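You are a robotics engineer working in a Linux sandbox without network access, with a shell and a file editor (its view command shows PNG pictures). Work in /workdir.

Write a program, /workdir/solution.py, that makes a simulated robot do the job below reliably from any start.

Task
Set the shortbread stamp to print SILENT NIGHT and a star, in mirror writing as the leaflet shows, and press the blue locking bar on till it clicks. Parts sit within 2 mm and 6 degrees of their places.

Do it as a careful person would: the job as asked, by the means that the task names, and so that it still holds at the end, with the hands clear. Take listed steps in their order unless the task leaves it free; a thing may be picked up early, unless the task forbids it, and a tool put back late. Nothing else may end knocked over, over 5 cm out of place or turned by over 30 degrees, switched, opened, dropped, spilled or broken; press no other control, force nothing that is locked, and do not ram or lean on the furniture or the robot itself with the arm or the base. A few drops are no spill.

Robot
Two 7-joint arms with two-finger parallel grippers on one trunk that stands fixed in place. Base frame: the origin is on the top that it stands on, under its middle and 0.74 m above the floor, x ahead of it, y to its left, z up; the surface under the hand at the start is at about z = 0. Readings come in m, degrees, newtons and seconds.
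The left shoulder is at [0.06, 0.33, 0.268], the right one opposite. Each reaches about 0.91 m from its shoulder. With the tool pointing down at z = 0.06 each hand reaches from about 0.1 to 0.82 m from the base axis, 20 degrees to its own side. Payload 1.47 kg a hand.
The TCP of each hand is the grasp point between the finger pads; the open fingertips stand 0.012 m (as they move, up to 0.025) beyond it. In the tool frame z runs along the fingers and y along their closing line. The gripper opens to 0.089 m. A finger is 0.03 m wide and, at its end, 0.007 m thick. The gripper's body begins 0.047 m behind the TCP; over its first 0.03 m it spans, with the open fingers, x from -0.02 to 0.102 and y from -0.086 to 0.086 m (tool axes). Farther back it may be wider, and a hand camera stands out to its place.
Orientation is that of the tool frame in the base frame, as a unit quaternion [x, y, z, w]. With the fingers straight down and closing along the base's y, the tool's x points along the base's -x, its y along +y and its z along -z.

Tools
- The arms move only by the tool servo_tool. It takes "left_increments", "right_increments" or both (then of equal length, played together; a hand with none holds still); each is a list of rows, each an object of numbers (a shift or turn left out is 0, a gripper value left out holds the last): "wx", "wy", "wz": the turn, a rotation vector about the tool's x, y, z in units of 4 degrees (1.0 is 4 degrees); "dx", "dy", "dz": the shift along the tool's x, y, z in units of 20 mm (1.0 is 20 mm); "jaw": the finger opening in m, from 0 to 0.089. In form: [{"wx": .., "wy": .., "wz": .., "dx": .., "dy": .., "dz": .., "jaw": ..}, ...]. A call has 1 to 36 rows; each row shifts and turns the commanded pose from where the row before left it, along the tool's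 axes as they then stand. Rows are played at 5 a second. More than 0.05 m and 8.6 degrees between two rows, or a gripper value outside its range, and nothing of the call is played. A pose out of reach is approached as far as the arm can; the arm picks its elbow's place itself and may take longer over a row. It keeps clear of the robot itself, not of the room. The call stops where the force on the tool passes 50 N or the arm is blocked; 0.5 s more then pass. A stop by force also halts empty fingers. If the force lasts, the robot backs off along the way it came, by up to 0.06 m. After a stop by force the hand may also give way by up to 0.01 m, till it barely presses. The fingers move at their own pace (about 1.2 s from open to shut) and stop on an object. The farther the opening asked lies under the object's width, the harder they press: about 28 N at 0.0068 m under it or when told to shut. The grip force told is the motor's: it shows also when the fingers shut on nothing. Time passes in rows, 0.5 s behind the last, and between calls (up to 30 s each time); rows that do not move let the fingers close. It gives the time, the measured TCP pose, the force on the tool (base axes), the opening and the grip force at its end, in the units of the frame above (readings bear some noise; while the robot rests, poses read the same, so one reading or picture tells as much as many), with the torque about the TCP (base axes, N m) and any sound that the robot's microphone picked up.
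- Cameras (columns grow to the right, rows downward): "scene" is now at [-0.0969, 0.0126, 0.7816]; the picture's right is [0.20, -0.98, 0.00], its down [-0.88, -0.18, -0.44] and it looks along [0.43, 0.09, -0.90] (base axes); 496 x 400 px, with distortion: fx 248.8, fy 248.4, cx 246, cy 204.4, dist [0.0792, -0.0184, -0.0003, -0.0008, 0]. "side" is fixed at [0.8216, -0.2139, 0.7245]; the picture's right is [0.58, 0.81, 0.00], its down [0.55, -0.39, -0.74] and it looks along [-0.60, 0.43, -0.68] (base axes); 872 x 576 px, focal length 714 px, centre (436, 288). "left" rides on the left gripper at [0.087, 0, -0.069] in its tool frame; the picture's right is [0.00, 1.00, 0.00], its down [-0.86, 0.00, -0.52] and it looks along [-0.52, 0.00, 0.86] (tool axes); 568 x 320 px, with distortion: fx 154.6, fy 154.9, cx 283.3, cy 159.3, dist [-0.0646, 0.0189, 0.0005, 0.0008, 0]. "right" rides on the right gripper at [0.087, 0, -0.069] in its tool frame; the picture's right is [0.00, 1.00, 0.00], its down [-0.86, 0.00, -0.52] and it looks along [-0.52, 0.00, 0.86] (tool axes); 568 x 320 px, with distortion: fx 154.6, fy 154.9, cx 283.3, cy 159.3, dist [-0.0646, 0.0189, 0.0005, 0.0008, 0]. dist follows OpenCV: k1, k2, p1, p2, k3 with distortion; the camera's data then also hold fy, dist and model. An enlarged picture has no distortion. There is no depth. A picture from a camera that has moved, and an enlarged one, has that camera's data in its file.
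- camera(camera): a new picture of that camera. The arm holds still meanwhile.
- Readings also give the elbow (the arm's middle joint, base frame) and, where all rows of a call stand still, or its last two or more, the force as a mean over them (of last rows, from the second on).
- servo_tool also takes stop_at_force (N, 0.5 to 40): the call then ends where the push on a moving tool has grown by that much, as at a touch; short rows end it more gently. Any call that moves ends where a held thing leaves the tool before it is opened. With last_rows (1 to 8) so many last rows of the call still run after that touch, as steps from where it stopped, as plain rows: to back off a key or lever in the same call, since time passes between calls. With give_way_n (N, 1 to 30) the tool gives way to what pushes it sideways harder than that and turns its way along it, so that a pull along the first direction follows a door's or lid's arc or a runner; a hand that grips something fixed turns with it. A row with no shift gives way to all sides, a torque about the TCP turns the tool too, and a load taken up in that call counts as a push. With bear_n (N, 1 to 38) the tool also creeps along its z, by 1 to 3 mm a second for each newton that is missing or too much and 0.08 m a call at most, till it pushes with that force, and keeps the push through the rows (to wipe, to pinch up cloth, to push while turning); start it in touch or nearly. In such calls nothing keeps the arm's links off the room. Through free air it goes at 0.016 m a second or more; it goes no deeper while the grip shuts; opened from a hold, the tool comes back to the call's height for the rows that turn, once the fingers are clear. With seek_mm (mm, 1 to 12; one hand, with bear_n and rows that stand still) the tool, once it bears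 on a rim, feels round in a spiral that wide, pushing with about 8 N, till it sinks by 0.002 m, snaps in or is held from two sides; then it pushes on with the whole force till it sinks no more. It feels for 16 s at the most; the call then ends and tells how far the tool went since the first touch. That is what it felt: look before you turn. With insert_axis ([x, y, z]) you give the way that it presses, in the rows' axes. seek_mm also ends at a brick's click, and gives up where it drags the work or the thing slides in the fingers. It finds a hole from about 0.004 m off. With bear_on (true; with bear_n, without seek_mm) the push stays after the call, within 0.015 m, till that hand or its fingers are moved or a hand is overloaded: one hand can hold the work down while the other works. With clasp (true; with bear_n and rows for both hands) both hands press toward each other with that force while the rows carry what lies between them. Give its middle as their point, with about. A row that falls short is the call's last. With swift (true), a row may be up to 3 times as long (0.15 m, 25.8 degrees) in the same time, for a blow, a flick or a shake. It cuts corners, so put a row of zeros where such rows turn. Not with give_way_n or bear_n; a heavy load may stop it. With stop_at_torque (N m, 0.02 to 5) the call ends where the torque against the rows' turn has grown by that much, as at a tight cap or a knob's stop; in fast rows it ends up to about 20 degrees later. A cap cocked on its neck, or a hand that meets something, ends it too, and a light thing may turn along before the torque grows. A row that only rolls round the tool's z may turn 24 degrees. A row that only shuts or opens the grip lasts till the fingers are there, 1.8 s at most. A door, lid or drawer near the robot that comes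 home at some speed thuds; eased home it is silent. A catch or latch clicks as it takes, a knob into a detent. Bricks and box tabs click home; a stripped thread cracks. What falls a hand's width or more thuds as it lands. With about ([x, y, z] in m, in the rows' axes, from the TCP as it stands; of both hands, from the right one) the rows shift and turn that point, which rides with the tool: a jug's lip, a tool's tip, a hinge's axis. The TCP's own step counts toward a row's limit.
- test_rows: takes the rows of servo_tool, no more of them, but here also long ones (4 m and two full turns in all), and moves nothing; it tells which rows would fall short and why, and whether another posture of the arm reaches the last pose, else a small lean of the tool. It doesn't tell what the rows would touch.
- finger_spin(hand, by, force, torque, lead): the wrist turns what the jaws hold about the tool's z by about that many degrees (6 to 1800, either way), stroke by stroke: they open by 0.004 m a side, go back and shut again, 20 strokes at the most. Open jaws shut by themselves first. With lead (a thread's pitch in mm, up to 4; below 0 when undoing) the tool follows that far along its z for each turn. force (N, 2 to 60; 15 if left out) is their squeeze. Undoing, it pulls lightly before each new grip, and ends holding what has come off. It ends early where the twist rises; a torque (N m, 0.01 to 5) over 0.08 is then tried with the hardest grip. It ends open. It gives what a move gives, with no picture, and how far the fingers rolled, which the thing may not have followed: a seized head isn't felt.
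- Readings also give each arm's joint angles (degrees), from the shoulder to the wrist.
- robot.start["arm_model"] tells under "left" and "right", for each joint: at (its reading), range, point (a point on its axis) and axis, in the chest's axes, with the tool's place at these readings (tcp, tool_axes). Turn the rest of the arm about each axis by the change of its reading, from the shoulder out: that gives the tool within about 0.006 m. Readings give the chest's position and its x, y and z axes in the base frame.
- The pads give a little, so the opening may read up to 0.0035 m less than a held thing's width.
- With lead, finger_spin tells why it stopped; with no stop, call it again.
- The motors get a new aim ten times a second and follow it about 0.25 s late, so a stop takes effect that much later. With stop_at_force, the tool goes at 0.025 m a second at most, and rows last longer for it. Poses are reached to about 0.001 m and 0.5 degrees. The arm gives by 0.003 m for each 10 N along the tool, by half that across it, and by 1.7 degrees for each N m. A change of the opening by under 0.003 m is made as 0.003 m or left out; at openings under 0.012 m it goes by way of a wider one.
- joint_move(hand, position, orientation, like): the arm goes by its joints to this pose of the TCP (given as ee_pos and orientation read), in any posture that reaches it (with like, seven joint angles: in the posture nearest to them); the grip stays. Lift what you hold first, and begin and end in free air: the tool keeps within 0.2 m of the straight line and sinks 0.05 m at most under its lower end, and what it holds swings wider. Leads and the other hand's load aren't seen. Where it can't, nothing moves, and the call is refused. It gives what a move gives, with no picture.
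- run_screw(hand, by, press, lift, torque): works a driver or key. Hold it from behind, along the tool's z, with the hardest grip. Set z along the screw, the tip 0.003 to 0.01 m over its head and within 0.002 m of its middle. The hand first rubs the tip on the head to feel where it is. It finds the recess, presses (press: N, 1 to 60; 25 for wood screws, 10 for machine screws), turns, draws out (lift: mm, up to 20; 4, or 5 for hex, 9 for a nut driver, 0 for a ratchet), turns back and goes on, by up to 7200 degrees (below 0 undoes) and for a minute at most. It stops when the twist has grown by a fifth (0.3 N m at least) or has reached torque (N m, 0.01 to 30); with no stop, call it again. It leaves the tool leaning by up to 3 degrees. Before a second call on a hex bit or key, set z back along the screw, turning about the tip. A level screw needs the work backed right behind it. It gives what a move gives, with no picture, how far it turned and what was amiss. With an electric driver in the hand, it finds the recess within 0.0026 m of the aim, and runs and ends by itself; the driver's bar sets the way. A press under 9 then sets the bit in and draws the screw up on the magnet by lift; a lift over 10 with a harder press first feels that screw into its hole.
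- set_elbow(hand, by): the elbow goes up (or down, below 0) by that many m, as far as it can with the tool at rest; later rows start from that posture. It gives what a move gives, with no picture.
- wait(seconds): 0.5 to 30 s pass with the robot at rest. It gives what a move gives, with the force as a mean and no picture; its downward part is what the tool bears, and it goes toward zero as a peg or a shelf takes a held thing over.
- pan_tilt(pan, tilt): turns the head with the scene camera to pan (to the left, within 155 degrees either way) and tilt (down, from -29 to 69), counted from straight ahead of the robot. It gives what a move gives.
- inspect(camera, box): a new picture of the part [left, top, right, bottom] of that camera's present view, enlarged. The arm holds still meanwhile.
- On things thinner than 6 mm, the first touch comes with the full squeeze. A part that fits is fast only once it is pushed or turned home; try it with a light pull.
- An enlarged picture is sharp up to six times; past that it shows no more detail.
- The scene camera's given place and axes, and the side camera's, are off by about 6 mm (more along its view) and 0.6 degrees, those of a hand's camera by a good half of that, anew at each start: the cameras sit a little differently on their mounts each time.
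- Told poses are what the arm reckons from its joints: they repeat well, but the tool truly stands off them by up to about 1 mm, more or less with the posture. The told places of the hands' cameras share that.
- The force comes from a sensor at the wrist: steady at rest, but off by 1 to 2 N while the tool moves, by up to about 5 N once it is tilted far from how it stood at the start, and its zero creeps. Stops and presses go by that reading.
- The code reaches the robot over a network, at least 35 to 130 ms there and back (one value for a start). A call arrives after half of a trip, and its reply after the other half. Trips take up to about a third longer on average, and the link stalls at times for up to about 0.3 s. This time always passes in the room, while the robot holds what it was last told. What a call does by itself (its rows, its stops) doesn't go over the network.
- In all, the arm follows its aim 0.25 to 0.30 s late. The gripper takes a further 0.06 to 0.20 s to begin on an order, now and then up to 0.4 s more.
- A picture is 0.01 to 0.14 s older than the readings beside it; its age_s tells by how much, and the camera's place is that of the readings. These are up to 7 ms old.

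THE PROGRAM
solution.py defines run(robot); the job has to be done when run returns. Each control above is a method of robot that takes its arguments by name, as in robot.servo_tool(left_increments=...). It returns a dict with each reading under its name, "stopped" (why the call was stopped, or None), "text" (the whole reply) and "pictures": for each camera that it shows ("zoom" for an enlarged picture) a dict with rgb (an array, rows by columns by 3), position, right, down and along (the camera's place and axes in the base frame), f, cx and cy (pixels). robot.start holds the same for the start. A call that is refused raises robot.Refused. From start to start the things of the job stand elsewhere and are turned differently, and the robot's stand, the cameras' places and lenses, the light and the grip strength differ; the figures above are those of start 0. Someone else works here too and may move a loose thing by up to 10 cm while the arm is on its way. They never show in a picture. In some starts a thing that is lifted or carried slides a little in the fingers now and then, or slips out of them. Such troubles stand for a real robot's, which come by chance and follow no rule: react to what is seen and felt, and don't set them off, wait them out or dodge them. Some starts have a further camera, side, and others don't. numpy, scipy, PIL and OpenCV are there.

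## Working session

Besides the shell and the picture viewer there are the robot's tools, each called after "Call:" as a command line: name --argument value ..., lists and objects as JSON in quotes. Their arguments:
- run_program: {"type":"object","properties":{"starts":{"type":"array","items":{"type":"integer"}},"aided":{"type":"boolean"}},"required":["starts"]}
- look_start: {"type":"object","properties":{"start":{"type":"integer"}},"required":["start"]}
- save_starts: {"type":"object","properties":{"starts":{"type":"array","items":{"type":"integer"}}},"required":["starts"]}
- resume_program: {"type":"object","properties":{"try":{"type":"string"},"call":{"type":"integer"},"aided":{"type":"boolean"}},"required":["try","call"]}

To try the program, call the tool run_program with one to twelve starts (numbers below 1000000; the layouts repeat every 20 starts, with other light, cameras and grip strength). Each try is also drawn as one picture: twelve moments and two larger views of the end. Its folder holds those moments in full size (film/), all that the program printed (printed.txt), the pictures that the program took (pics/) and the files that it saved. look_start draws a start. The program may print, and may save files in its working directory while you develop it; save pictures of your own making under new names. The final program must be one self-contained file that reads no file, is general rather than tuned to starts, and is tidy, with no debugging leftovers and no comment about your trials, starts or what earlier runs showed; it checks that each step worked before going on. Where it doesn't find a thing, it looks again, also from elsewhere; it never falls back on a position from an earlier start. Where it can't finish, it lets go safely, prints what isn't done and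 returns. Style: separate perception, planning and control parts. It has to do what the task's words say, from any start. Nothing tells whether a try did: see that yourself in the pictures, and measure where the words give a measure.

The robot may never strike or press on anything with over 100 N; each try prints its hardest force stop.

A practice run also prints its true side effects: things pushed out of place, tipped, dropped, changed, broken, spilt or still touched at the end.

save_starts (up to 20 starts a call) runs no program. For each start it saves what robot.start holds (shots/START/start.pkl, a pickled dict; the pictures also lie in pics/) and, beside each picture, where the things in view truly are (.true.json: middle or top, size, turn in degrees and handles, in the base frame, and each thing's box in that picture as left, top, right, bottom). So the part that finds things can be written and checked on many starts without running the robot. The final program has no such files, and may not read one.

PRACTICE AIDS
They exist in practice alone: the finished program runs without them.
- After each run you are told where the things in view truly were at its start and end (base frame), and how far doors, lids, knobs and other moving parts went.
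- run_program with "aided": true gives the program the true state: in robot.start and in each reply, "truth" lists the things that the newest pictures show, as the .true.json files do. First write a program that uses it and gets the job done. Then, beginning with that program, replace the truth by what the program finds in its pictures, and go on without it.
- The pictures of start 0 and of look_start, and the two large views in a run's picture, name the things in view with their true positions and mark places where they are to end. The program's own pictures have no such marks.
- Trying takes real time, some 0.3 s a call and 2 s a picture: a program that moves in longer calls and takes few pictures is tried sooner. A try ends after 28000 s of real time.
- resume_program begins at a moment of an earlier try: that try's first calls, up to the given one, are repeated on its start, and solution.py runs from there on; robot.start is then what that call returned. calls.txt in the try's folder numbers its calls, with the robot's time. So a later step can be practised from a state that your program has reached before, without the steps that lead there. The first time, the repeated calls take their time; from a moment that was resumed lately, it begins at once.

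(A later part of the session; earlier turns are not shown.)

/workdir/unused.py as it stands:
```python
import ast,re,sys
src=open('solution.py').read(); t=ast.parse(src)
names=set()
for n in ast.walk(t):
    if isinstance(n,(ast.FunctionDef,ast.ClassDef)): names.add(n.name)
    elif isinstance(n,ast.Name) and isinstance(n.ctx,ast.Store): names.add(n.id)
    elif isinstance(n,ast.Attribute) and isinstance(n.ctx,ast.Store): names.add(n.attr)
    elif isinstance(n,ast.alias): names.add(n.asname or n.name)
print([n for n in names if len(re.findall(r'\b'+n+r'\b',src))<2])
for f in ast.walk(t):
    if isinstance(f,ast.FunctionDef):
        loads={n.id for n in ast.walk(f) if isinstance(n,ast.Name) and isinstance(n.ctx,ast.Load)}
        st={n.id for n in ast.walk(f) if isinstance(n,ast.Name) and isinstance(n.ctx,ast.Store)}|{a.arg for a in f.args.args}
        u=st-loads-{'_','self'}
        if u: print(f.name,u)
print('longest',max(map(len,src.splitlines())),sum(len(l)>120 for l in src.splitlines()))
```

View /workdir/runs/029_start411/film.png

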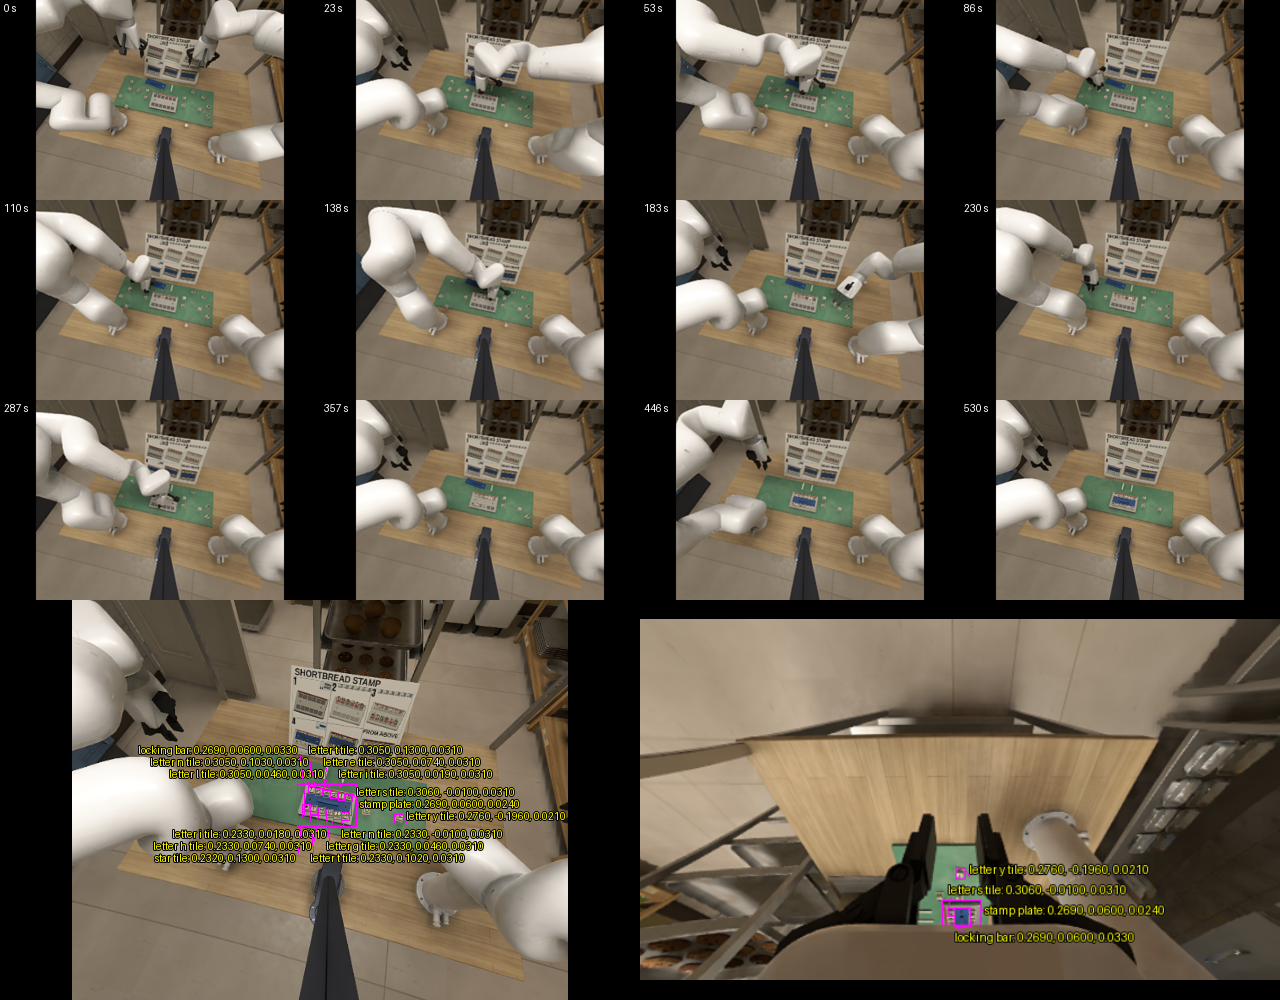

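Call:
run_program --starts '[412,413,414,415,416,417,418,419,420,421,422,423]'

```text
start 412: the program ran to its end; ended at 512 s after 331 calls; force stops 0; side effects: none; picture: runs/030_start412/film.png
truly, at the start (base frame, m): stamp plate middle [0.254, 0.008, 0.024], turned -90.0 degrees; letter s tile middle [0.411, -0.248, 0.021], turned 118.0 degrees; letter i tile middle [0.261, 0.141, 0.021], turned 168.0 degrees; letter l tile middle [0.161, 0.239, 0.021], turned 64.0 degrees; letter e tile middle [0.352, 0.116, 0.021], turned 7.0 degrees; letter n tile middle [0.223, -0.223, 0.021], turned -169.0 degrees; letter t tile middle [0.407, 0.151, 0.021], turned 125.0 degrees; letter n tile middle [0.16, -0.285, 0.021], turned 107.0 degrees; letter i tile middle [0.302, 0.257, 0.021], turned 101.0 degrees; letter g tile middle [0.415, -0.183, 0.021], turned -103.0 degrees; letter h tile middle [0.257, 0.184, 0.021], turned -121.0 degrees; letter t tile middle [0.298, 0.329, 0.021], turned -2.0 degrees; star tile middle [0.254, -0.177, 0.021], turned 104.0 degrees; locking bar middle [0.389, 0.008, 0.025], turned -90.0 degrees; shortbread stamp leaflet middle [0.556, 0.035, 0.133], turned -92.0 degrees; letter j tile middle [0.323, -0.132, 0.021], turned -175.0 degrees
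truly, at the end (base frame, m): stamp plate middle [0.254, 0.009, 0.024], turned -90.0 degrees; letter s tile middle [0.29, -0.061, 0.031], turned -89.0 degrees; letter i tile middle [0.218, -0.033, 0.031], turned 90.0 degrees; letter l tile middle [0.29, -0.005, 0.031], turned -90.0 degrees; letter e tile middle [0.29, 0.023, 0.031], turned -90.0 degrees; letter n tile middle [0.29, 0.051, 0.031], turned -89.0 degrees; letter t tile middle [0.218, 0.051, 0.031], turned -90.0 degrees; letter n tile middle [0.218, -0.061, 0.031], turned 90.0 degrees; letter i tile middle [0.29, -0.033, 0.031], turned 91.0 degrees; letter g tile middle [0.218, -0.005, 0.031], turned -89.0 degrees; letter h tile middle [0.217, 0.023, 0.031], turned -89.0 degrees; letter t tile middle [0.289, 0.079, 0.031], turned -90.0 degrees; star tile middle [0.217, 0.079, 0.031], turned 91.0 degrees; locking bar middle [0.254, 0.009, 0.033], turned -89.0 degrees; letter y tile middle [0.261, -0.248, 0.021], turned -10.0 degrees
Trouble: a tile is not where it was.
The stamp is set and its bar has clicked home.

start 413: the program ran to its end; ended at 566 s after 353 calls; force stops 0; side effects: none; picture: runs/030_start413/film.png
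truly, at the start (base frame, m): stamp plate middle [0.263, 0.142, 0.024], turned -91.0 degrees; letter s tile middle [0.302, -0.182, 0.021], turned 120.0 degrees; letter i tile middle [0.246, 0.331, 0.021], turned -70.0 degrees; letter l tile middle [0.2, 0.361, 0.021], turned 29.0 degrees; letter e tile middle [0.395, 0.33, 0.021], turned -10.0 degrees; letter n tile middle [0.19, -0.135, 0.021], turned 87.0 degrees; letter t tile middle [0.289, 0.264, 0.021], turned -3.0 degrees; letter n tile middle [0.407, -0.183, 0.021], turned 92.0 degrees; letter i tile middle [0.378, 0.371, 0.021], turned 180.0 degrees; letter g tile middle [0.424, -0.036, 0.021], turned 121.0 degrees; letter h tile middle [0.298, 0.439, 0.021], turned -64.0 degrees; letter t tile middle [0.343, 0.451, 0.021], turned 170.0 degrees; star tile middle [0.138, -0.012, 0.01], turned -147.0 degrees; locking bar middle [0.419, 0.124, 0.025], turned 99.0 degrees; letter j tile middle [0.33, -0.013, 0.021], turned -177.0 degrees; letter o tile middle [0.268, -0.012, 0.021], turned -173.0 degrees
truly, at the end (base frame, m): stamp plate middle [0.263, 0.142, 0.024], turned -91.0 degrees; letter s tile middle [0.298, 0.071, 0.031], turned 89.0 degrees; letter i tile middle [0.226, 0.1, 0.031], turned -91.0 degrees; letter l tile middle [0.299, 0.127, 0.031], turned -91.0 degrees; letter e tile middle [0.3, 0.154, 0.031], turned -91.0 degrees; letter n tile middle [0.225, 0.073, 0.031], turned 89.0 degrees; letter t tile middle [0.3, 0.211, 0.031], turned -91.0 degrees; letter n tile middle [0.3, 0.183, 0.031], turned 89.0 degrees; letter i tile middle [0.298, 0.099, 0.031], turned 89.0 degrees; letter g tile middle [0.227, 0.128, 0.031], turned -91.0 degrees; letter h tile middle [0.227, 0.157, 0.031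], turned -91.0 degrees; letter t tile middle [0.228, 0.184, 0.031], turned -91.0 degrees; star tile middle [0.229, 0.212, 0.031], turned -91.0 degrees; locking bar middle [0.263, 0.142, 0.033], turned 89.0 degrees
The stamp is set and its bar has clicked home.

start 414: the program ran to its end; ended at 574 s after 380 calls; force stops 0; side effects: none; picture: runs/030_start414/film.png
truly, at the start (base frame, m): stamp plate middle [0.22, 0.118, 0.024], turned -93.0 degrees; letter s tile middle [0.156, -0.051, 0.017], turned -135.0 degrees; letter i tile middle [0.221, 0.265, 0.021], turned 12.0 degrees; letter l tile middle [0.177, 0.29, 0.021], turned -33.0 degrees; letter e tile middle [0.315, 0.102, 0.021], turned -137.0 degrees; letter n tile middle [0.258, -0.291, 0.021], turned 51.0 degrees; letter t tile middle [0.408, 0.238, 0.021], turned -151.0 degrees; letter n tile middle [0.167, -0.222, 0.021], turned 171.0 degrees; letter i tile middle [0.393, 0.303, 0.021], turned 116.0 degrees; letter g tile middle [0.344, 0.031, 0.021], turned -141.0 degrees; letter h tile middle [0.306, 0.365, 0.021], turned -142.0 degrees; letter t tile middle [0.314, 0.294, 0.021], turned 43.0 degrees; star tile middle [0.235, -0.145, 0.021], turned -174.0 degrees; locking bar middle [0.4, 0.05, 0.025], turned -90.0 degrees; shortbread stamp leaflet middle [0.581, -0.004, 0.133], turned -89.0 degrees; letter j tile middle [0.334, -0.09, 0.021], turned -175.0 degrees
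truly, at the end (base frame, m): stamp plate middle [0.221, 0.119, 0.024], turned -93.0 degrees; letter s tile middle [0.253, 0.048, 0.031], turned -93.0 degrees; letter i tile middle [0.182, 0.079, 0.031], turned 86.0 degrees; letter l tile middle [0.256, 0.104, 0.031], turned -93.0 degrees; letter e tile middle [0.258, 0.131, 0.031], turned -93.0 degrees; letter n tile middle [0.181, 0.051, 0.031], turned -93.0 degrees; letter t tile middle [0.26, 0.187, 0.031], turned -93.0 degrees; letter n tile middle [0.259, 0.159, 0.031], turned -93.0 degrees; letter i tile middle [0.254, 0.076, 0.031], turned 87.0 degrees; letter g tile middle [0.184, 0.107, 0.031], turned -93.0 degrees; letter h tile middle [0.186, 0.135, 0.031], turned 87.0 degrees; letter t tile middle [0.187, 0.163, 0.031], turned -92.0 degrees; star tile middle [0.188, 0.191, 0.031], turned -93.0 degrees; locking bar middle [0.221, 0.119, 0.033], turned -93.0 degrees; letter y tile middle [0.272, -0.206, 0.021], turned -10.0 degrees
Trouble: no way was found to set N.
The stamp is set and its bar has clicked home.

start 415: the program ran to its end; ended at 503 s after 338 calls; force stops 0; side effects: none; picture: runs/030_start415/film.png
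truly, at the start (base frame, m): stamp plate middle [0.222, 0.05, 0.024], turned 150.0 degrees; letter s tile middle [0.282, -0.281, 0.021], turned 25.0 degrees; letter i tile middle [0.25, 0.426, 0.01], turned 75.0 degrees; letter l tile middle [0.198, 0.209, 0.021], turned -135.0 degrees; letter e tile middle [0.33, 0.222, 0.021], turned 94.0 degrees; letter n tile middle [0.183, -0.288, 0.021], turned -163.0 degrees; letter t tile middle [0.418, 0.174, 0.021], turned -16.0 degrees; letter n tile middle [0.326, -0.261, 0.021], turned -167.0 degrees; letter i tile middle [0.419, 0.288, 0.021], turned -144.0 degrees; letter g tile middle [0.389, -0.116, 0.021], turned 138.0 degrees; letter h tile middle [0.31, 0.344, 0.021], turned -172.0 degrees; letter t tile middle [0.309, 0.273, 0.021], turned 86.0 degrees; star tile middle [0.257, -0.146, 0.021], turned 176.0 degrees; locking bar middle [0.4, 0.05, 0.025], turned -90.0 degrees; letter j tile middle [0.334, -0.09, 0.021], turned -175.0 degrees; letter y tile middle [0.272, -0.206, 0.021], turned -10.0 degrees
truly, at the end (base frame, m): stamp plate middle [0.222, 0.05, 0.024], turned 150.0 degrees; letter s tile middle [0.144, 0.054, 0.031], turned 150.0 degrees; letter i tile middle [0.204, 0.102, 0.031], turned 150.0 degrees; letter l tile middle [0.192, 0.026, 0.031], turned 151.0 degrees; letter e tile middle [0.216, 0.012, 0.031], turned 150.0 degrees; letter n tile middle [0.18, 0.116, 0.031], turned -30.0 degrees; letter t tile middle [0.277, 0.06, 0.031], turned 150.0 degrees; letter n tile middle [0.241, -0.002, 0.031], turned 150.0 degrees; letter i tile middle [0.168, 0.04, 0.031], turned 150.0 degrees; letter g tile middle [0.228, 0.088, 0.031], turned 150.0 degrees; letter h tile middle [0.252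, 0.074, 0.031], turned 150.0 degrees; letter t tile middle [0.265, -0.016, 0.031], turned 150.0 degrees; star tile middle [0.301, 0.047, 0.031], turned 150.0 degrees; locking bar middle [0.222, 0.05, 0.033], turned -30.0 degrees; letter y tile middle [0.272, -0.206, 0.021], turned -10.0 degrees
The stamp is set and its bar has clicked home.

start 416: the program ran to its end; ended at 607 s after 386 calls; force stops 0; side effects: none; picture: runs/030_start416/film.png
truly, at the start (base frame, m): stamp plate middle [0.221, -0.061, 0.024], turned 176.0 degrees; letter s tile middle [0.202, -0.368, 0.021], turned 37.0 degrees; letter i tile middle [0.292, 0.295, 0.021], turned 79.0 degrees; letter l tile middle [0.243, 0.236, 0.021], turned 109.0 degrees; letter e tile middle [0.436, 0.079, 0.021], turned -67.0 degrees; letter n tile middle [0.279, -0.379, 0.021], turned -31.0 degrees; letter t tile middle [0.421, 0.132, 0.021], turned -48.0 degrees; letter n tile middle [0.173, -0.273, 0.021], turned 107.0 degrees; letter i tile middle [0.322, 0.225, 0.021], turned 45.0 degrees; letter g tile middle [0.414, -0.169, 0.021], turned -81.0 degrees; letter h tile middle [0.233, 0.319, 0.015], turned -93.0 degrees; letter t tile middle [0.132, 0.127, 0.01], turned -14.0 degrees; star tile middle [0.278, -0.233, 0.021], turned -70.0 degrees; locking bar middle [0.4, -0.042, 0.025], turned -89.0 degrees; letter j tile middle [0.335, -0.183, 0.021], turned -175.0 degrees; letter y tile middle [0.274, -0.299, 0.021], turned -10.0 degrees
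truly, at the end (base frame, m): stamp plate middle [0.22, -0.06, 0.024], turned 177.0 degrees; letter s tile middle [0.148, -0.092, 0.031], turned 177.0 degrees; letter i tile middle [0.181, -0.022, 0.031], turned -3.0 degrees; letter l tile middle [0.204, -0.095, 0.031], turned 177.0 degrees; letter e tile middle [0.233, -0.097, 0.031], turned 177.0 degrees; letter n tile middle [0.152, -0.02, 0.031], turned -3.0 degrees; letter t tile middle [0.288, -0.101, 0.031], turned 176.0 degrees; letter n tile middle [0.26, -0.098, 0.031], turned 176.0 degrees; letter i tile middle [0.176, -0.094, 0.031], turned -3.0 degrees; letter g tile middle [0.208, -0.023, 0.031], turned 176.0 degrees; letter h tile middle [0.236, -0.025, 0.031], turned 176.0 degrees; letter t tile middle [0.265, -0.027, 0.031], turned 177.0 degrees; star tile middle [0.292, -0.029, 0.031], turned -4.0 degrees; locking bar middle [0.22, -0.06, 0.033], turned -3.0 degrees; letter y tile middle [0.274, -0.299, 0.021], turned -10.0 degrees; letter o tile middle [0.273, -0.183, 0.021], turned -172.0 degrees
The stamp is set and its bar has clicked home.

start 417: the program ran to its end; ended at 555 s after 357 calls; force stops 0; side effects: none; picture: runs/030_start417/film.png
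truly, at the start (base frame, m): stamp plate middle [0.252, 0.002, 0.024], turned 3.0 degrees; letter s tile middle [0.227, -0.159, 0.021], turned 24.0 degrees; letter i tile middle [0.415, 0.255, 0.021], turned 93.0 degrees; letter l tile middle [0.278, 0.132, 0.021], turned -115.0 degrees; letter e tile middle [0.471, 0.146, 0.011], turned -94.0 degrees; letter n tile middle [0.349, -0.326, 0.021], turned -175.0 degrees; letter t tile middle [0.407, 0.162, 0.021], turned -163.0 degrees; letter n tile middle [0.29, -0.345, 0.021], turned 68.0 degrees; letter i tile middle [0.364, 0.271, 0.021], turned 81.0 degrees; letter g tile middle [0.436, -0.155, 0.021], turned -135.0 degrees; letter h tile middle [0.251, 0.311, 0.021], turned -133.0 degrees; letter t tile middle [0.234, 0.153, 0.021], turned 98.0 degrees; star tile middle [0.203, -0.291, 0.021], turned 87.0 degrees; locking bar middle [0.4, 0.0, 0.025], turned -90.0 degrees; letter j tile middle [0.334, -0.14, 0.021], turned -175.0 degrees; shortbread stamp leaflet middle [0.578, 0.026, 0.133], turned -91.0 degrees
truly, at the end (base frame, m): stamp plate middle [0.252, 0.002, 0.024], turned 3.0 degrees; letter s tile middle [0.319, 0.042, 0.031], turned 3.0 degrees; letter i tile middle [0.292, 0.04, 0.031], turned 3.0 degrees; letter l tile middle [0.263, 0.039, 0.031], turned 3.0 degrees; letter e tile middle [0.236, 0.037, 0.031], turned 4.0 degrees; letter n tile middle [0.208, 0.035, 0.031], turned -177.0 degrees; letter t tile middle [0.18, 0.033, 0.031], turned 4.0 degrees; letter n tile middle [0.324, -0.03, 0.031], turned -177.0 degrees; letter i tile middle [0.296, -0.032, 0.031], turned 4.0 degrees; letter g tile middle [0.268, -0.033, 0.031], turned 4.0 degrees; letter h tile middle [0.241,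 -0.035, 0.031], turned -176.0 degrees; letter t tile middle [0.213, -0.037, 0.031], turned 4.0 degrees; star tile middle [0.184, -0.039, 0.031], turned -177.0 degrees; locking bar middle [0.252, 0.002, 0.033], turned -177.0 degrees; letter y tile middle [0.272, -0.256, 0.021], turned -10.0 degrees
The stamp is set and its bar has clicked home.

start 418: the program ran to its end; ended at 463 s after 303 calls; force stops 0; side effects: none; picture: runs/030_start418/film.png
truly, at the start (base frame, m): stamp plate middle [0.224, -0.057, 0.024], turned 151.0 degrees; letter s tile middle [0.388, -0.312, 0.021], turned 175.0 degrees; letter i tile middle [0.393, 0.18, 0.021], turned -126.0 degrees; letter l tile middle [0.316, 0.223, 0.021], turned -8.0 degrees; letter e tile middle [0.31, 0.137, 0.021], turned -78.0 degrees; letter n tile middle [0.262, -0.252, 0.021], turned -130.0 degrees; letter t tile middle [0.422, 0.12, 0.021], turned -62.0 degrees; letter n tile middle [0.331, -0.34, 0.021], turned 9.0 degrees; letter i tile middle [0.326, 0.181, 0.021], turned -69.0 degrees; letter g tile middle [0.433, -0.216, 0.021], turned 64.0 degrees; letter h tile middle [0.208, 0.1, 0.021], turned 131.0 degrees; letter t tile middle [0.183, 0.212, 0.021], turned -169.0 degrees; star tile middle [0.205, -0.361, 0.021], turned -27.0 degrees; locking bar middle [0.4, -0.05, 0.025], turned -90.0 degrees; shortbread stamp leaflet middle [0.567, 0.02, 0.133], turned -90.0 degrees; letter j tile middle [0.334, -0.19, 0.021], turned -175.0 degrees
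truly, at the end (base frame, m): stamp plate middle [0.225, -0.057, 0.024], turned 151.0 degrees; letter s tile middle [0.146, -0.055, 0.031], turned 151.0 degrees; letter i tile middle [0.206, -0.005, 0.031], turned 152.0 degrees; letter l tile middle [0.196, -0.082, 0.031], turned 151.0 degrees; letter e tile middle [0.22, -0.096, 0.031], turned 151.0 degrees; letter n tile middle [0.181, 0.008, 0.031], turned 152.0 degrees; letter t tile middle [0.27, -0.122, 0.031], turned 152.0 degrees; letter n tile middle [0.244, -0.109, 0.031], turned -29.0 degrees; letter i tile middle [0.171, -0.068, 0.031], turned -29.0 degrees; letter g tile middle [0.23, -0.018, 0.031], turned 151.0 degrees; letter h tile middle [0.255, -0.032, 0.031], turned 151.0 degrees; letter t tile middle [0.279, -0.045, 0.031], turned 152.0 degrees; star tile middle [0.303, -0.059, 0.031], turned -29.0 degrees; locking bar middle [0.225, -0.057, 0.033], turned -29.0 degrees; letter y tile middle [0.272, -0.306, 0.021], turned -10.0 degrees; letter o tile middle [0.272, -0.19, 0.021], turned -172.0 degrees
The stamp is set and its bar has clicked home.

start 419: the program ran to its end; ended at 567 s after 382 calls; force stops 0; side effects: none; picture: runs/030_start419/film.png
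truly, at the start (base frame, m): stamp plate middle [0.265, 0.05, 0.024], turned -91.0 degrees; letter s tile middle [0.215, -0.193, 0.021], turned 126.0 degrees; letter i tile middle [0.133, -0.067, 0.01], turned -177.0 degrees; letter l tile middle [0.252, 0.381, 0.021], turned -116.0 degrees; letter e tile middle [0.353, 0.246, 0.021], turned -157.0 degrees; letter n tile middle [0.37, -0.216, 0.021], turned 97.0 degrees; letter t tile middle [0.344, -0.138, 0.021], turned 120.0 degrees; letter n tile middle [0.418, -0.224, 0.021], turned -142.0 degrees; letter i tile middle [0.298, 0.285, 0.021], turned -176.0 degrees; letter g tile middle [0.414, -0.092, 0.021], turned -129.0 degrees; letter h tile middle [0.31, 0.365, 0.021], turned 72.0 degrees; letter t tile middle [0.224, 0.28, 0.021], turned -107.0 degrees; star tile middle [0.188, -0.241, 0.021], turned -45.0 degrees; locking bar middle [0.4, 0.048, 0.025], turned -91.0 degrees; letter j tile middle [0.331, -0.091, 0.021], turned -177.0 degrees; green work board middle [0.305, 0.05, 0.009], turned -91.0 degrees
truly, at the end (base frame, m): stamp plate middle [0.265, 0.051, 0.024], turned -91.0 degrees; letter s tile middle [0.3, -0.02, 0.031], turned 89.0 degrees; letter i tile middle [0.228, 0.01, 0.031], turned 89.0 degrees; letter l tile middle [0.301, 0.036, 0.031], turned -91.0 degrees; letter e tile middle [0.301, 0.064, 0.031], turned -91.0 degrees; letter n tile middle [0.228, -0.019, 0.031], turned 89.0 degrees; letter t tile middle [0.302, 0.12, 0.031], turned -91.0 degrees; letter n tile middle [0.302, 0.092, 0.031], turned -91.0 degrees; letter i tile middle [0.3, 0.008, 0.031], turned 89.0 degrees; letter g tile middle [0.229, 0.037, 0.031], turned -91.0 degrees; letter h tile middle [0.229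, 0.065, 0.031], turned 89.0 degrees; letter t tile middle [0.229, 0.093, 0.031], turned -91.0 degrees; star tile middle [0.23, 0.121, 0.031], turned 89.0 degrees; locking bar middle [0.265, 0.051, 0.033], turned -91.0 degrees; letter y tile middle [0.267, -0.206, 0.021], turned -11.0 degrees
Trouble: the right arm did not get through: stopped (right hand): the held thing left the tool; the commanded pose is now the measured one.
The stamp is set and its bar has clicked home.

start 420: the program ran to its end; ended at 685 s after 429 calls; force stops 0; side effects: none; picture: runs/030_start420/film.png
truly, at the start (base frame, m): stamp plate middle [0.232, 0.161, 0.024], turned 29.0 degrees; letter s tile middle [0.155, -0.12, 0.017], turned 133.0 degrees; letter i tile middle [0.404, 0.394, 0.021], turned -97.0 degrees; letter l tile middle [0.288, 0.468, 0.021], turned -179.0 degrees; letter e tile middle [0.358, 0.314, 0.021], turned -42.0 degrees; letter n tile middle [0.226, -0.024, 0.021], turned 26.0 degrees; letter t tile middle [0.406, 0.268, 0.021], turned -159.0 degrees; letter n tile middle [0.304, -0.223, 0.01], turned 99.0 degrees; letter i tile middle [0.17, 0.422, 0.021], turned 64.0 degrees; letter g tile middle [0.415, -0.06, 0.021], turned 81.0 degrees; letter h tile middle [0.271, 0.324, 0.021], turned -120.0 degrees; letter t tile middle [0.352, 0.425, 0.021], turned -86.0 degrees; star tile middle [0.203, -0.168, 0.021], turned -25.0 degrees; locking bar middle [0.4, 0.15, 0.025], turned -90.0 degrees; shortbread stamp leaflet middle [0.564, 0.128, 0.133], turned -91.0 degrees; letter j tile middle [0.334, 0.01, 0.021], turned -175.0 degrees
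truly, at the end (base frame, m): stamp plate middle [0.233, 0.161, 0.024], turned 29.0 degrees; letter s tile middle [0.276, 0.226, 0.031], turned -151.0 degrees; letter i tile middle [0.252, 0.213, 0.031], turned -151.0 degrees; letter l tile middle [0.227, 0.199, 0.031], turned 29.0 degrees; letter e tile middle [0.203, 0.186, 0.031], turned 29.0 degrees; letter n tile middle [0.179, 0.172, 0.031], turned 29.0 degrees; letter t tile middle [0.154, 0.158, 0.031], turned 29.0 degrees; letter n tile middle [0.311, 0.163, 0.031], turned -151.0 degrees; letter i tile middle [0.287, 0.15, 0.031], turned 29.0 degrees; letter g tile middle [0.262, 0.136, 0.031], turned 29.0 degrees; letter h tile middle [0.238, 0.123, 0.031], turned -151.0 degrees; letter t tile middle [0.214, 0.109, 0.031], turned 29.0 degrees; star tile middle [0.189, 0.095, 0.031], turned 29.0 degrees; locking bar middle [0.233, 0.161, 0.033], turned -151.0 degrees
Trouble: the left arm did not get through: stopped (left hand): the held thing left the tool; the commanded pose is now the measured one.
The stamp is set and its bar has clicked home.

start 421: the program ran to its end; ended at 457 s after 301 calls; force stops 0; side effects: none; picture: runs/030_start421/film.png
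truly, at the start (base frame, m): stamp plate middle [0.237, -0.055, 0.024], turned -133.0 degrees; letter s tile middle [0.376, -0.385, 0.021], turned 21.0 degrees; letter i tile middle [0.343, 0.2, 0.021], turned 125.0 degrees; letter l tile middle [0.293, 0.252, 0.021], turned 36.0 degrees; letter e tile middle [0.413, 0.159, 0.021], turned -136.0 degrees; letter n tile middle [0.19, -0.251, 0.021], turned 72.0 degrees; letter t tile middle [0.348, 0.097, 0.021], turned -18.0 degrees; letter n tile middle [0.237, -0.373, 0.021], turned -162.0 degrees; letter i tile middle [0.274, 0.2, 0.021], turned -171.0 degrees; letter g tile middle [0.388, -0.224, 0.021], turned -10.0 degrees; letter h tile middle [0.217, 0.158, 0.021], turned -116.0 degrees; letter t tile middle [0.248, 0.11, 0.021], turned 144.0 degrees; star tile middle [0.386, -0.326, 0.021], turned 10.0 degrees; locking bar middle [0.396, -0.059, 0.025], turned -91.0 degrees; shortbread stamp leaflet middle [0.562, -0.094, 0.133], turned -90.0 degrees; letter j tile middle [0.327, -0.198, 0.021], turned -177.0 degrees
truly, at the end (base frame, m): stamp plate middle [0.238, -0.053, 0.024], turned -133.0 degrees; letter s tile middle [0.216, -0.129, 0.031], turned 47.0 degrees; letter i tile middle [0.235, -0.108, 0.031], turned 47.0 degrees; letter l tile middle [0.254, -0.088, 0.031], turned -133.0 degrees; letter e tile middle [0.274, -0.067, 0.031], turned -133.0 degrees; letter n tile middle [0.293, -0.047, 0.031], turned 47.0 degrees; letter t tile middle [0.24, 0.003, 0.031], turned -133.0 degrees; letter n tile middle [0.163, -0.079, 0.031], turned 47.0 degrees; letter i tile middle [0.183, -0.059, 0.031], turned -133.0 degrees; letter g tile middle [0.202, -0.038, 0.031], turned -132.0 degrees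; letter h tile middle [0.221, -0.018, 0.031], turned -133.0 degrees; letter t tile middle [0.312, -0.026, 0.031], turned -133.0 degrees; star tile middle [0.26, 0.023, 0.031], turned 47.0 degrees; locking bar middle [0.238, -0.053, 0.033], turned 47.0 degrees; letter y tile middle [0.263, -0.312, 0.021], turned -12.0 degrees; letter o tile middle [0.265, -0.196, 0.021], turned -173.0 degrees
The stamp is set and its bar has clicked home.

start 422: the program ran to its end; ended at 476 s after 307 calls; force stops 0; side effects: none; picture: runs/030_start422/film.png
truly, at the start (base frame, m): stamp plate middle [0.265, 0.05, 0.024], turned -90.0 degrees; letter s tile middle [0.132, -0.17, 0.011], turned 79.0 degrees; letter i tile middle [0.34, 0.361, 0.021], turned 170.0 degrees; letter l tile middle [0.248, 0.18, 0.021], turned 67.0 degrees; letter e tile middle [0.401, 0.262, 0.021], turned -11.0 degrees; letter n tile middle [0.257, -0.161, 0.021], turned 31.0 degrees; letter t tile middle [0.383, -0.068, 0.021], turned 21.0 degrees; letter n tile middle [0.271, -0.269, 0.021], turned 137.0 degrees; letter i tile middle [0.224, 0.312, 0.021], turned -111.0 degrees; letter g tile middle [0.303, -0.164, 0.021], turned -96.0 degrees; letter h tile middle [0.316, 0.292, 0.021], turned -79.0 degrees; letter t tile middle [0.171, -0.037, 0.021], turned 122.0 degrees; star tile middle [0.392, -0.205, 0.021], turned 55.0 degrees; locking bar middle [0.411, 0.13, 0.022], turned 76.0 degrees; letter y tile middle [0.272, -0.206, 0.021], turned -10.0 degrees; letter j tile middle [0.334, -0.09, 0.021], turned -175.0 degrees
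truly, at the end (base frame, m): stamp plate middle [0.265, 0.05, 0.024], turned -90.0 degrees; letter s tile middle [0.302, -0.02, 0.031], turned 90.0 degrees; letter i tile middle [0.301, 0.008, 0.031], turned 90.0 degrees; letter l tile middle [0.302, 0.036, 0.031], turned -90.0 degrees; letter e tile middle [0.301, 0.064, 0.031], turned -90.0 degrees; letter n tile middle [0.301, 0.092, 0.031], turned 90.0 degrees; letter t tile middle [0.301, 0.12, 0.031], turned -90.0 degrees; letter n tile middle [0.229, -0.02, 0.031], turned 90.0 degrees; letter i tile middle [0.229, 0.008, 0.031], turned -90.0 degrees; letter g tile middle [0.23, 0.035, 0.031], turned -90.0 degrees; letter h tile middle [0.229, 0.064, 0.031], turned -90.0 degrees; letter t tile middle [0.229, 0.092, 0.031], turned -90.0 degrees; star tile middle [0.229, 0.12, 0.031], turned 90.0 degrees; locking bar middle [0.265, 0.05, 0.033], turned 90.0 degrees; letter y tile middle [0.272, -0.206, 0.021], turned -10.0 degrees
The stamp is set and its bar has clicked home.

start 423: the program ran to its end; ended at 470 s after 321 calls; force stops 0; side effects: none; picture: runs/030_start423/film.png
truly, at the start (base frame, m): stamp plate middle [0.244, 0.012, 0.024], turned 4.0 degrees; letter s tile middle [0.149, -0.118, 0.015], turned -87.0 degrees; letter i tile middle [0.176, 0.303, 0.021], turned -164.0 degrees; letter l tile middle [0.262, 0.191, 0.021], turned 62.0 degrees; letter e tile middle [0.415, 0.241, 0.021], turned -126.0 degrees; letter n tile middle [0.424, -0.229, 0.021], turned -79.0 degrees; letter t tile middle [0.406, 0.165, 0.021], turned 98.0 degrees; letter n tile middle [0.374, -0.19, 0.021], turned 175.0 degrees; letter i tile middle [0.317, 0.296, 0.021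], turned -34.0 degrees; letter g tile middle [0.43, -0.086, 0.021], turned -12.0 degrees; letter h tile middle [0.336, 0.377, 0.021], turned 105.0 degrees; letter t tile middle [0.275, 0.388, 0.021], turned -108.0 degrees; star tile middle [0.227, -0.125, 0.021], turned 171.0 degrees; locking bar middle [0.4, 0.051, 0.025], turned -91.0 degrees; shortbread stamp leaflet middle [0.578, -0.026, 0.133], turned -89.0 degrees; letter j tile middle [0.33, -0.088, 0.021], turned -177.0 degrees
truly, at the end (base frame, m): stamp plate middle [0.243, 0.012, 0.024], turned 4.0 degrees; letter s tile middle [0.31, 0.053, 0.031], turned 4.0 degrees; letter i tile middle [0.287, -0.021, 0.031], turned -176.0 degrees; letter l tile middle [0.254, 0.049, 0.031], turned 4.0 degrees; letter e tile middle [0.227, 0.046, 0.031], turned 5.0 degrees; letter n tile middle [0.198, 0.044, 0.031], turned 4.0 degrees; letter t tile middle [0.17, 0.043, 0.031], turned 4.0 degrees; letter n tile middle [0.316, -0.019, 0.031], turned -176.0 degrees; letter i tile middle [0.282, 0.051, 0.031], turned 4.0 degrees; letter g tile middle [0.26, -0.023, 0.031], turned 4.0 degrees; letter h tile middle [0.232, -0.025, 0.031], turned 4.0 degrees; letter t tile middle [0.204, -0.027, 0.031], turned 5.0 degrees; star tile middle [0.175, -0.029, 0.031], turned -176.0 degrees; locking bar middle [0.243, 0.012, 0.033], turned -176.0 degrees; letter y tile middle [0.266, -0.202, 0.021], turned -12.0 degrees
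The stamp is set and its bar has clicked home.
```

```bash
cd /workdir; cmp solution.py final_v5.py && cmp solution.py runs/030_start423/solution.py && cmp solution.py runs/029_start400/solution.py && echo same; grep -nE "open\(|pickle|truth|time\.sleep|DROP|imwrite|\bstart [0-9]|trial|TODO" solution.py; grep -n "print(" solution.py; grep -n "#" solution.py | grep -v "====" ; python3 unused.py; for d in runs/029_* runs/030_*; do echo "$(basename $d): $(grep -c 'left the tool\|slipped' $d/printed.txt) slips, $(grep -c 'not where\|no way' $d/printed.txt) other, $(tail -1 $d/printed.txt)"; done
```

```text
same
1033:def turns_open(letter, pose):
1042:        fit = fit_firmly(views, TILE_SHAPES[reading.letter], turns_open(reading.letter, reading.pose), 2 * MM, RESTING)
1178:        return fit_firmly(agreed, shape, turns_open(letter, shifted(pose, place - pose[:3, 3])), 2 * MM, loose)
1214:            fit = fit_firmly([view], TILE_SHAPES[tile.letter], turns_open(tile.letter, tile.pose), 2 * MM, RESTING)
2232:                print(f"Trouble: {trouble}.")
2238:            print(f"The arms are not parked: {trouble}.")
2243:            print("The stamp is set and its bar has clicked home.")
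2246:            print(f"Not done: the bar is not locked. Tiles that are not set: {letters}.")
20:# Geometry
180:# The robot's shape
300:# The parts: sizes, letters and the edges that they show
309:# Centre lines of the letters in mm, in mirror writing as they are seen on the tiles.
567:# Perception: pictures and model fitting
773:# Perception: finding the board, the leaflet, the plate and the bar
923:# Perception: finding and reading tiles
1257:# Planning: room to move, routes and viewpoints
1454:# Planning: grips and moves
1654:# Control: the arms
1892:                return False  # A straight move that bends the wrist the other way would flip it over.
1919:# Control: looking round
2035:# Control: taking, setting down and pressing
2211:# The job
['__getitem__']
longest 120 0
029_start400: 1 slips, 1 other, The stamp is set and its bar has clicked home.
029_start401: 0 slips, 0 other, The stamp is set and its bar has clicked home.
029_start402: 1 slips, 0 other, The stamp is set and its bar has clicked home.
029_start403: 0 slips, 0 other, The stamp is set and its bar has clicked home.
029_start404: 0 slips, 0 other, The stamp is set and its bar has clicked home.
029_start405: 0 slips, 0 other, The stamp is set and its bar has clicked home.
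029_start406: 0 slips, 0 other, The stamp is set and its bar has clicked home.
029_start407: 1 slips, 0 other, The stamp is set and its bar has clicked home.
029_start408: 0 slips, 0 other, The stamp is set and its bar has clicked home.
029_start409: 0 slips, 0 other, The stamp is set and its bar has clicked home.
029_start410: 0 slips, 0 other, The stamp is set and its bar has clicked home.
029_start411: 2 slips, 0 other, The stamp is set and its bar has clicked home.
030_start412: 0 slips, 1 other, The stamp is set and its bar has clicked home.
030_start413: 0 slips, 0 other, The stamp is set and its bar has clicked home.
030_start414: 0 slips, 1 other, The stamp is set and its bar has clicked home.
030_start415: 0 slips, 0 other, The stamp is set and its bar has clicked home.
030_start416: 0 slips, 0 other, The stamp is set and its bar has clicked home.
030_start417: 0 slips, 0 other, The stamp is set and its bar has clicked home.
030_start418: 0 slips, 0 other, The stamp is set and its bar has clicked home.
030_start419: 1 slips, 0 other, The stamp is set and its bar has clicked home.
030_start420: 1 slips, 0 other, The stamp is set and its bar has clicked home.
030_start421: 0 slips, 0 other, The stamp is set and its bar has clicked home.
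030_start422: 0 slips, 0 other, The stamp is set and its bar has clicked home.
030_start423: 0 slips, 0 other, The stamp is set and its bar has clicked home.
```

View /workdir/runs/030_start414/film.png

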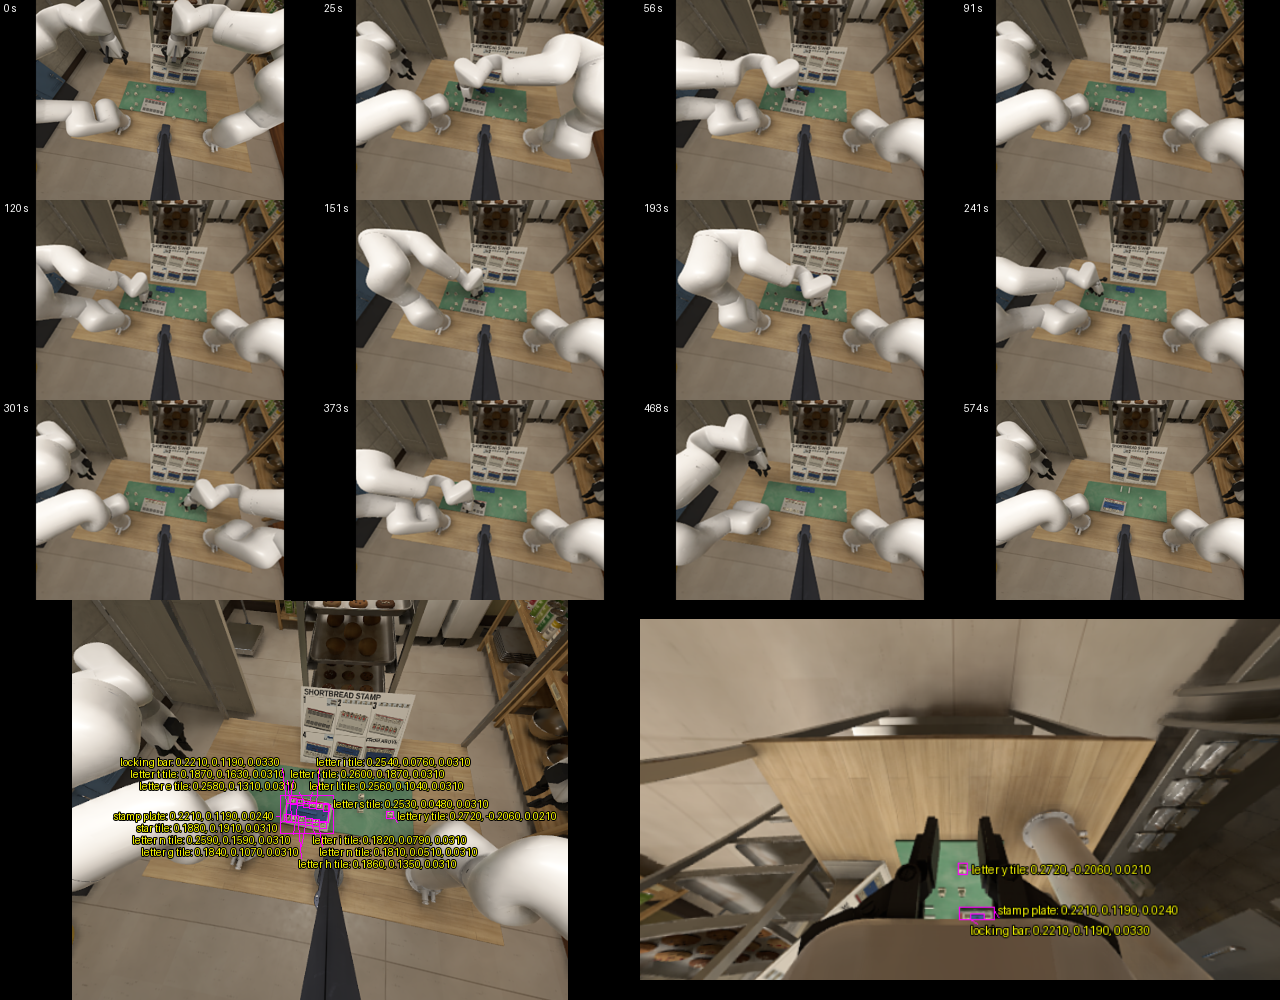

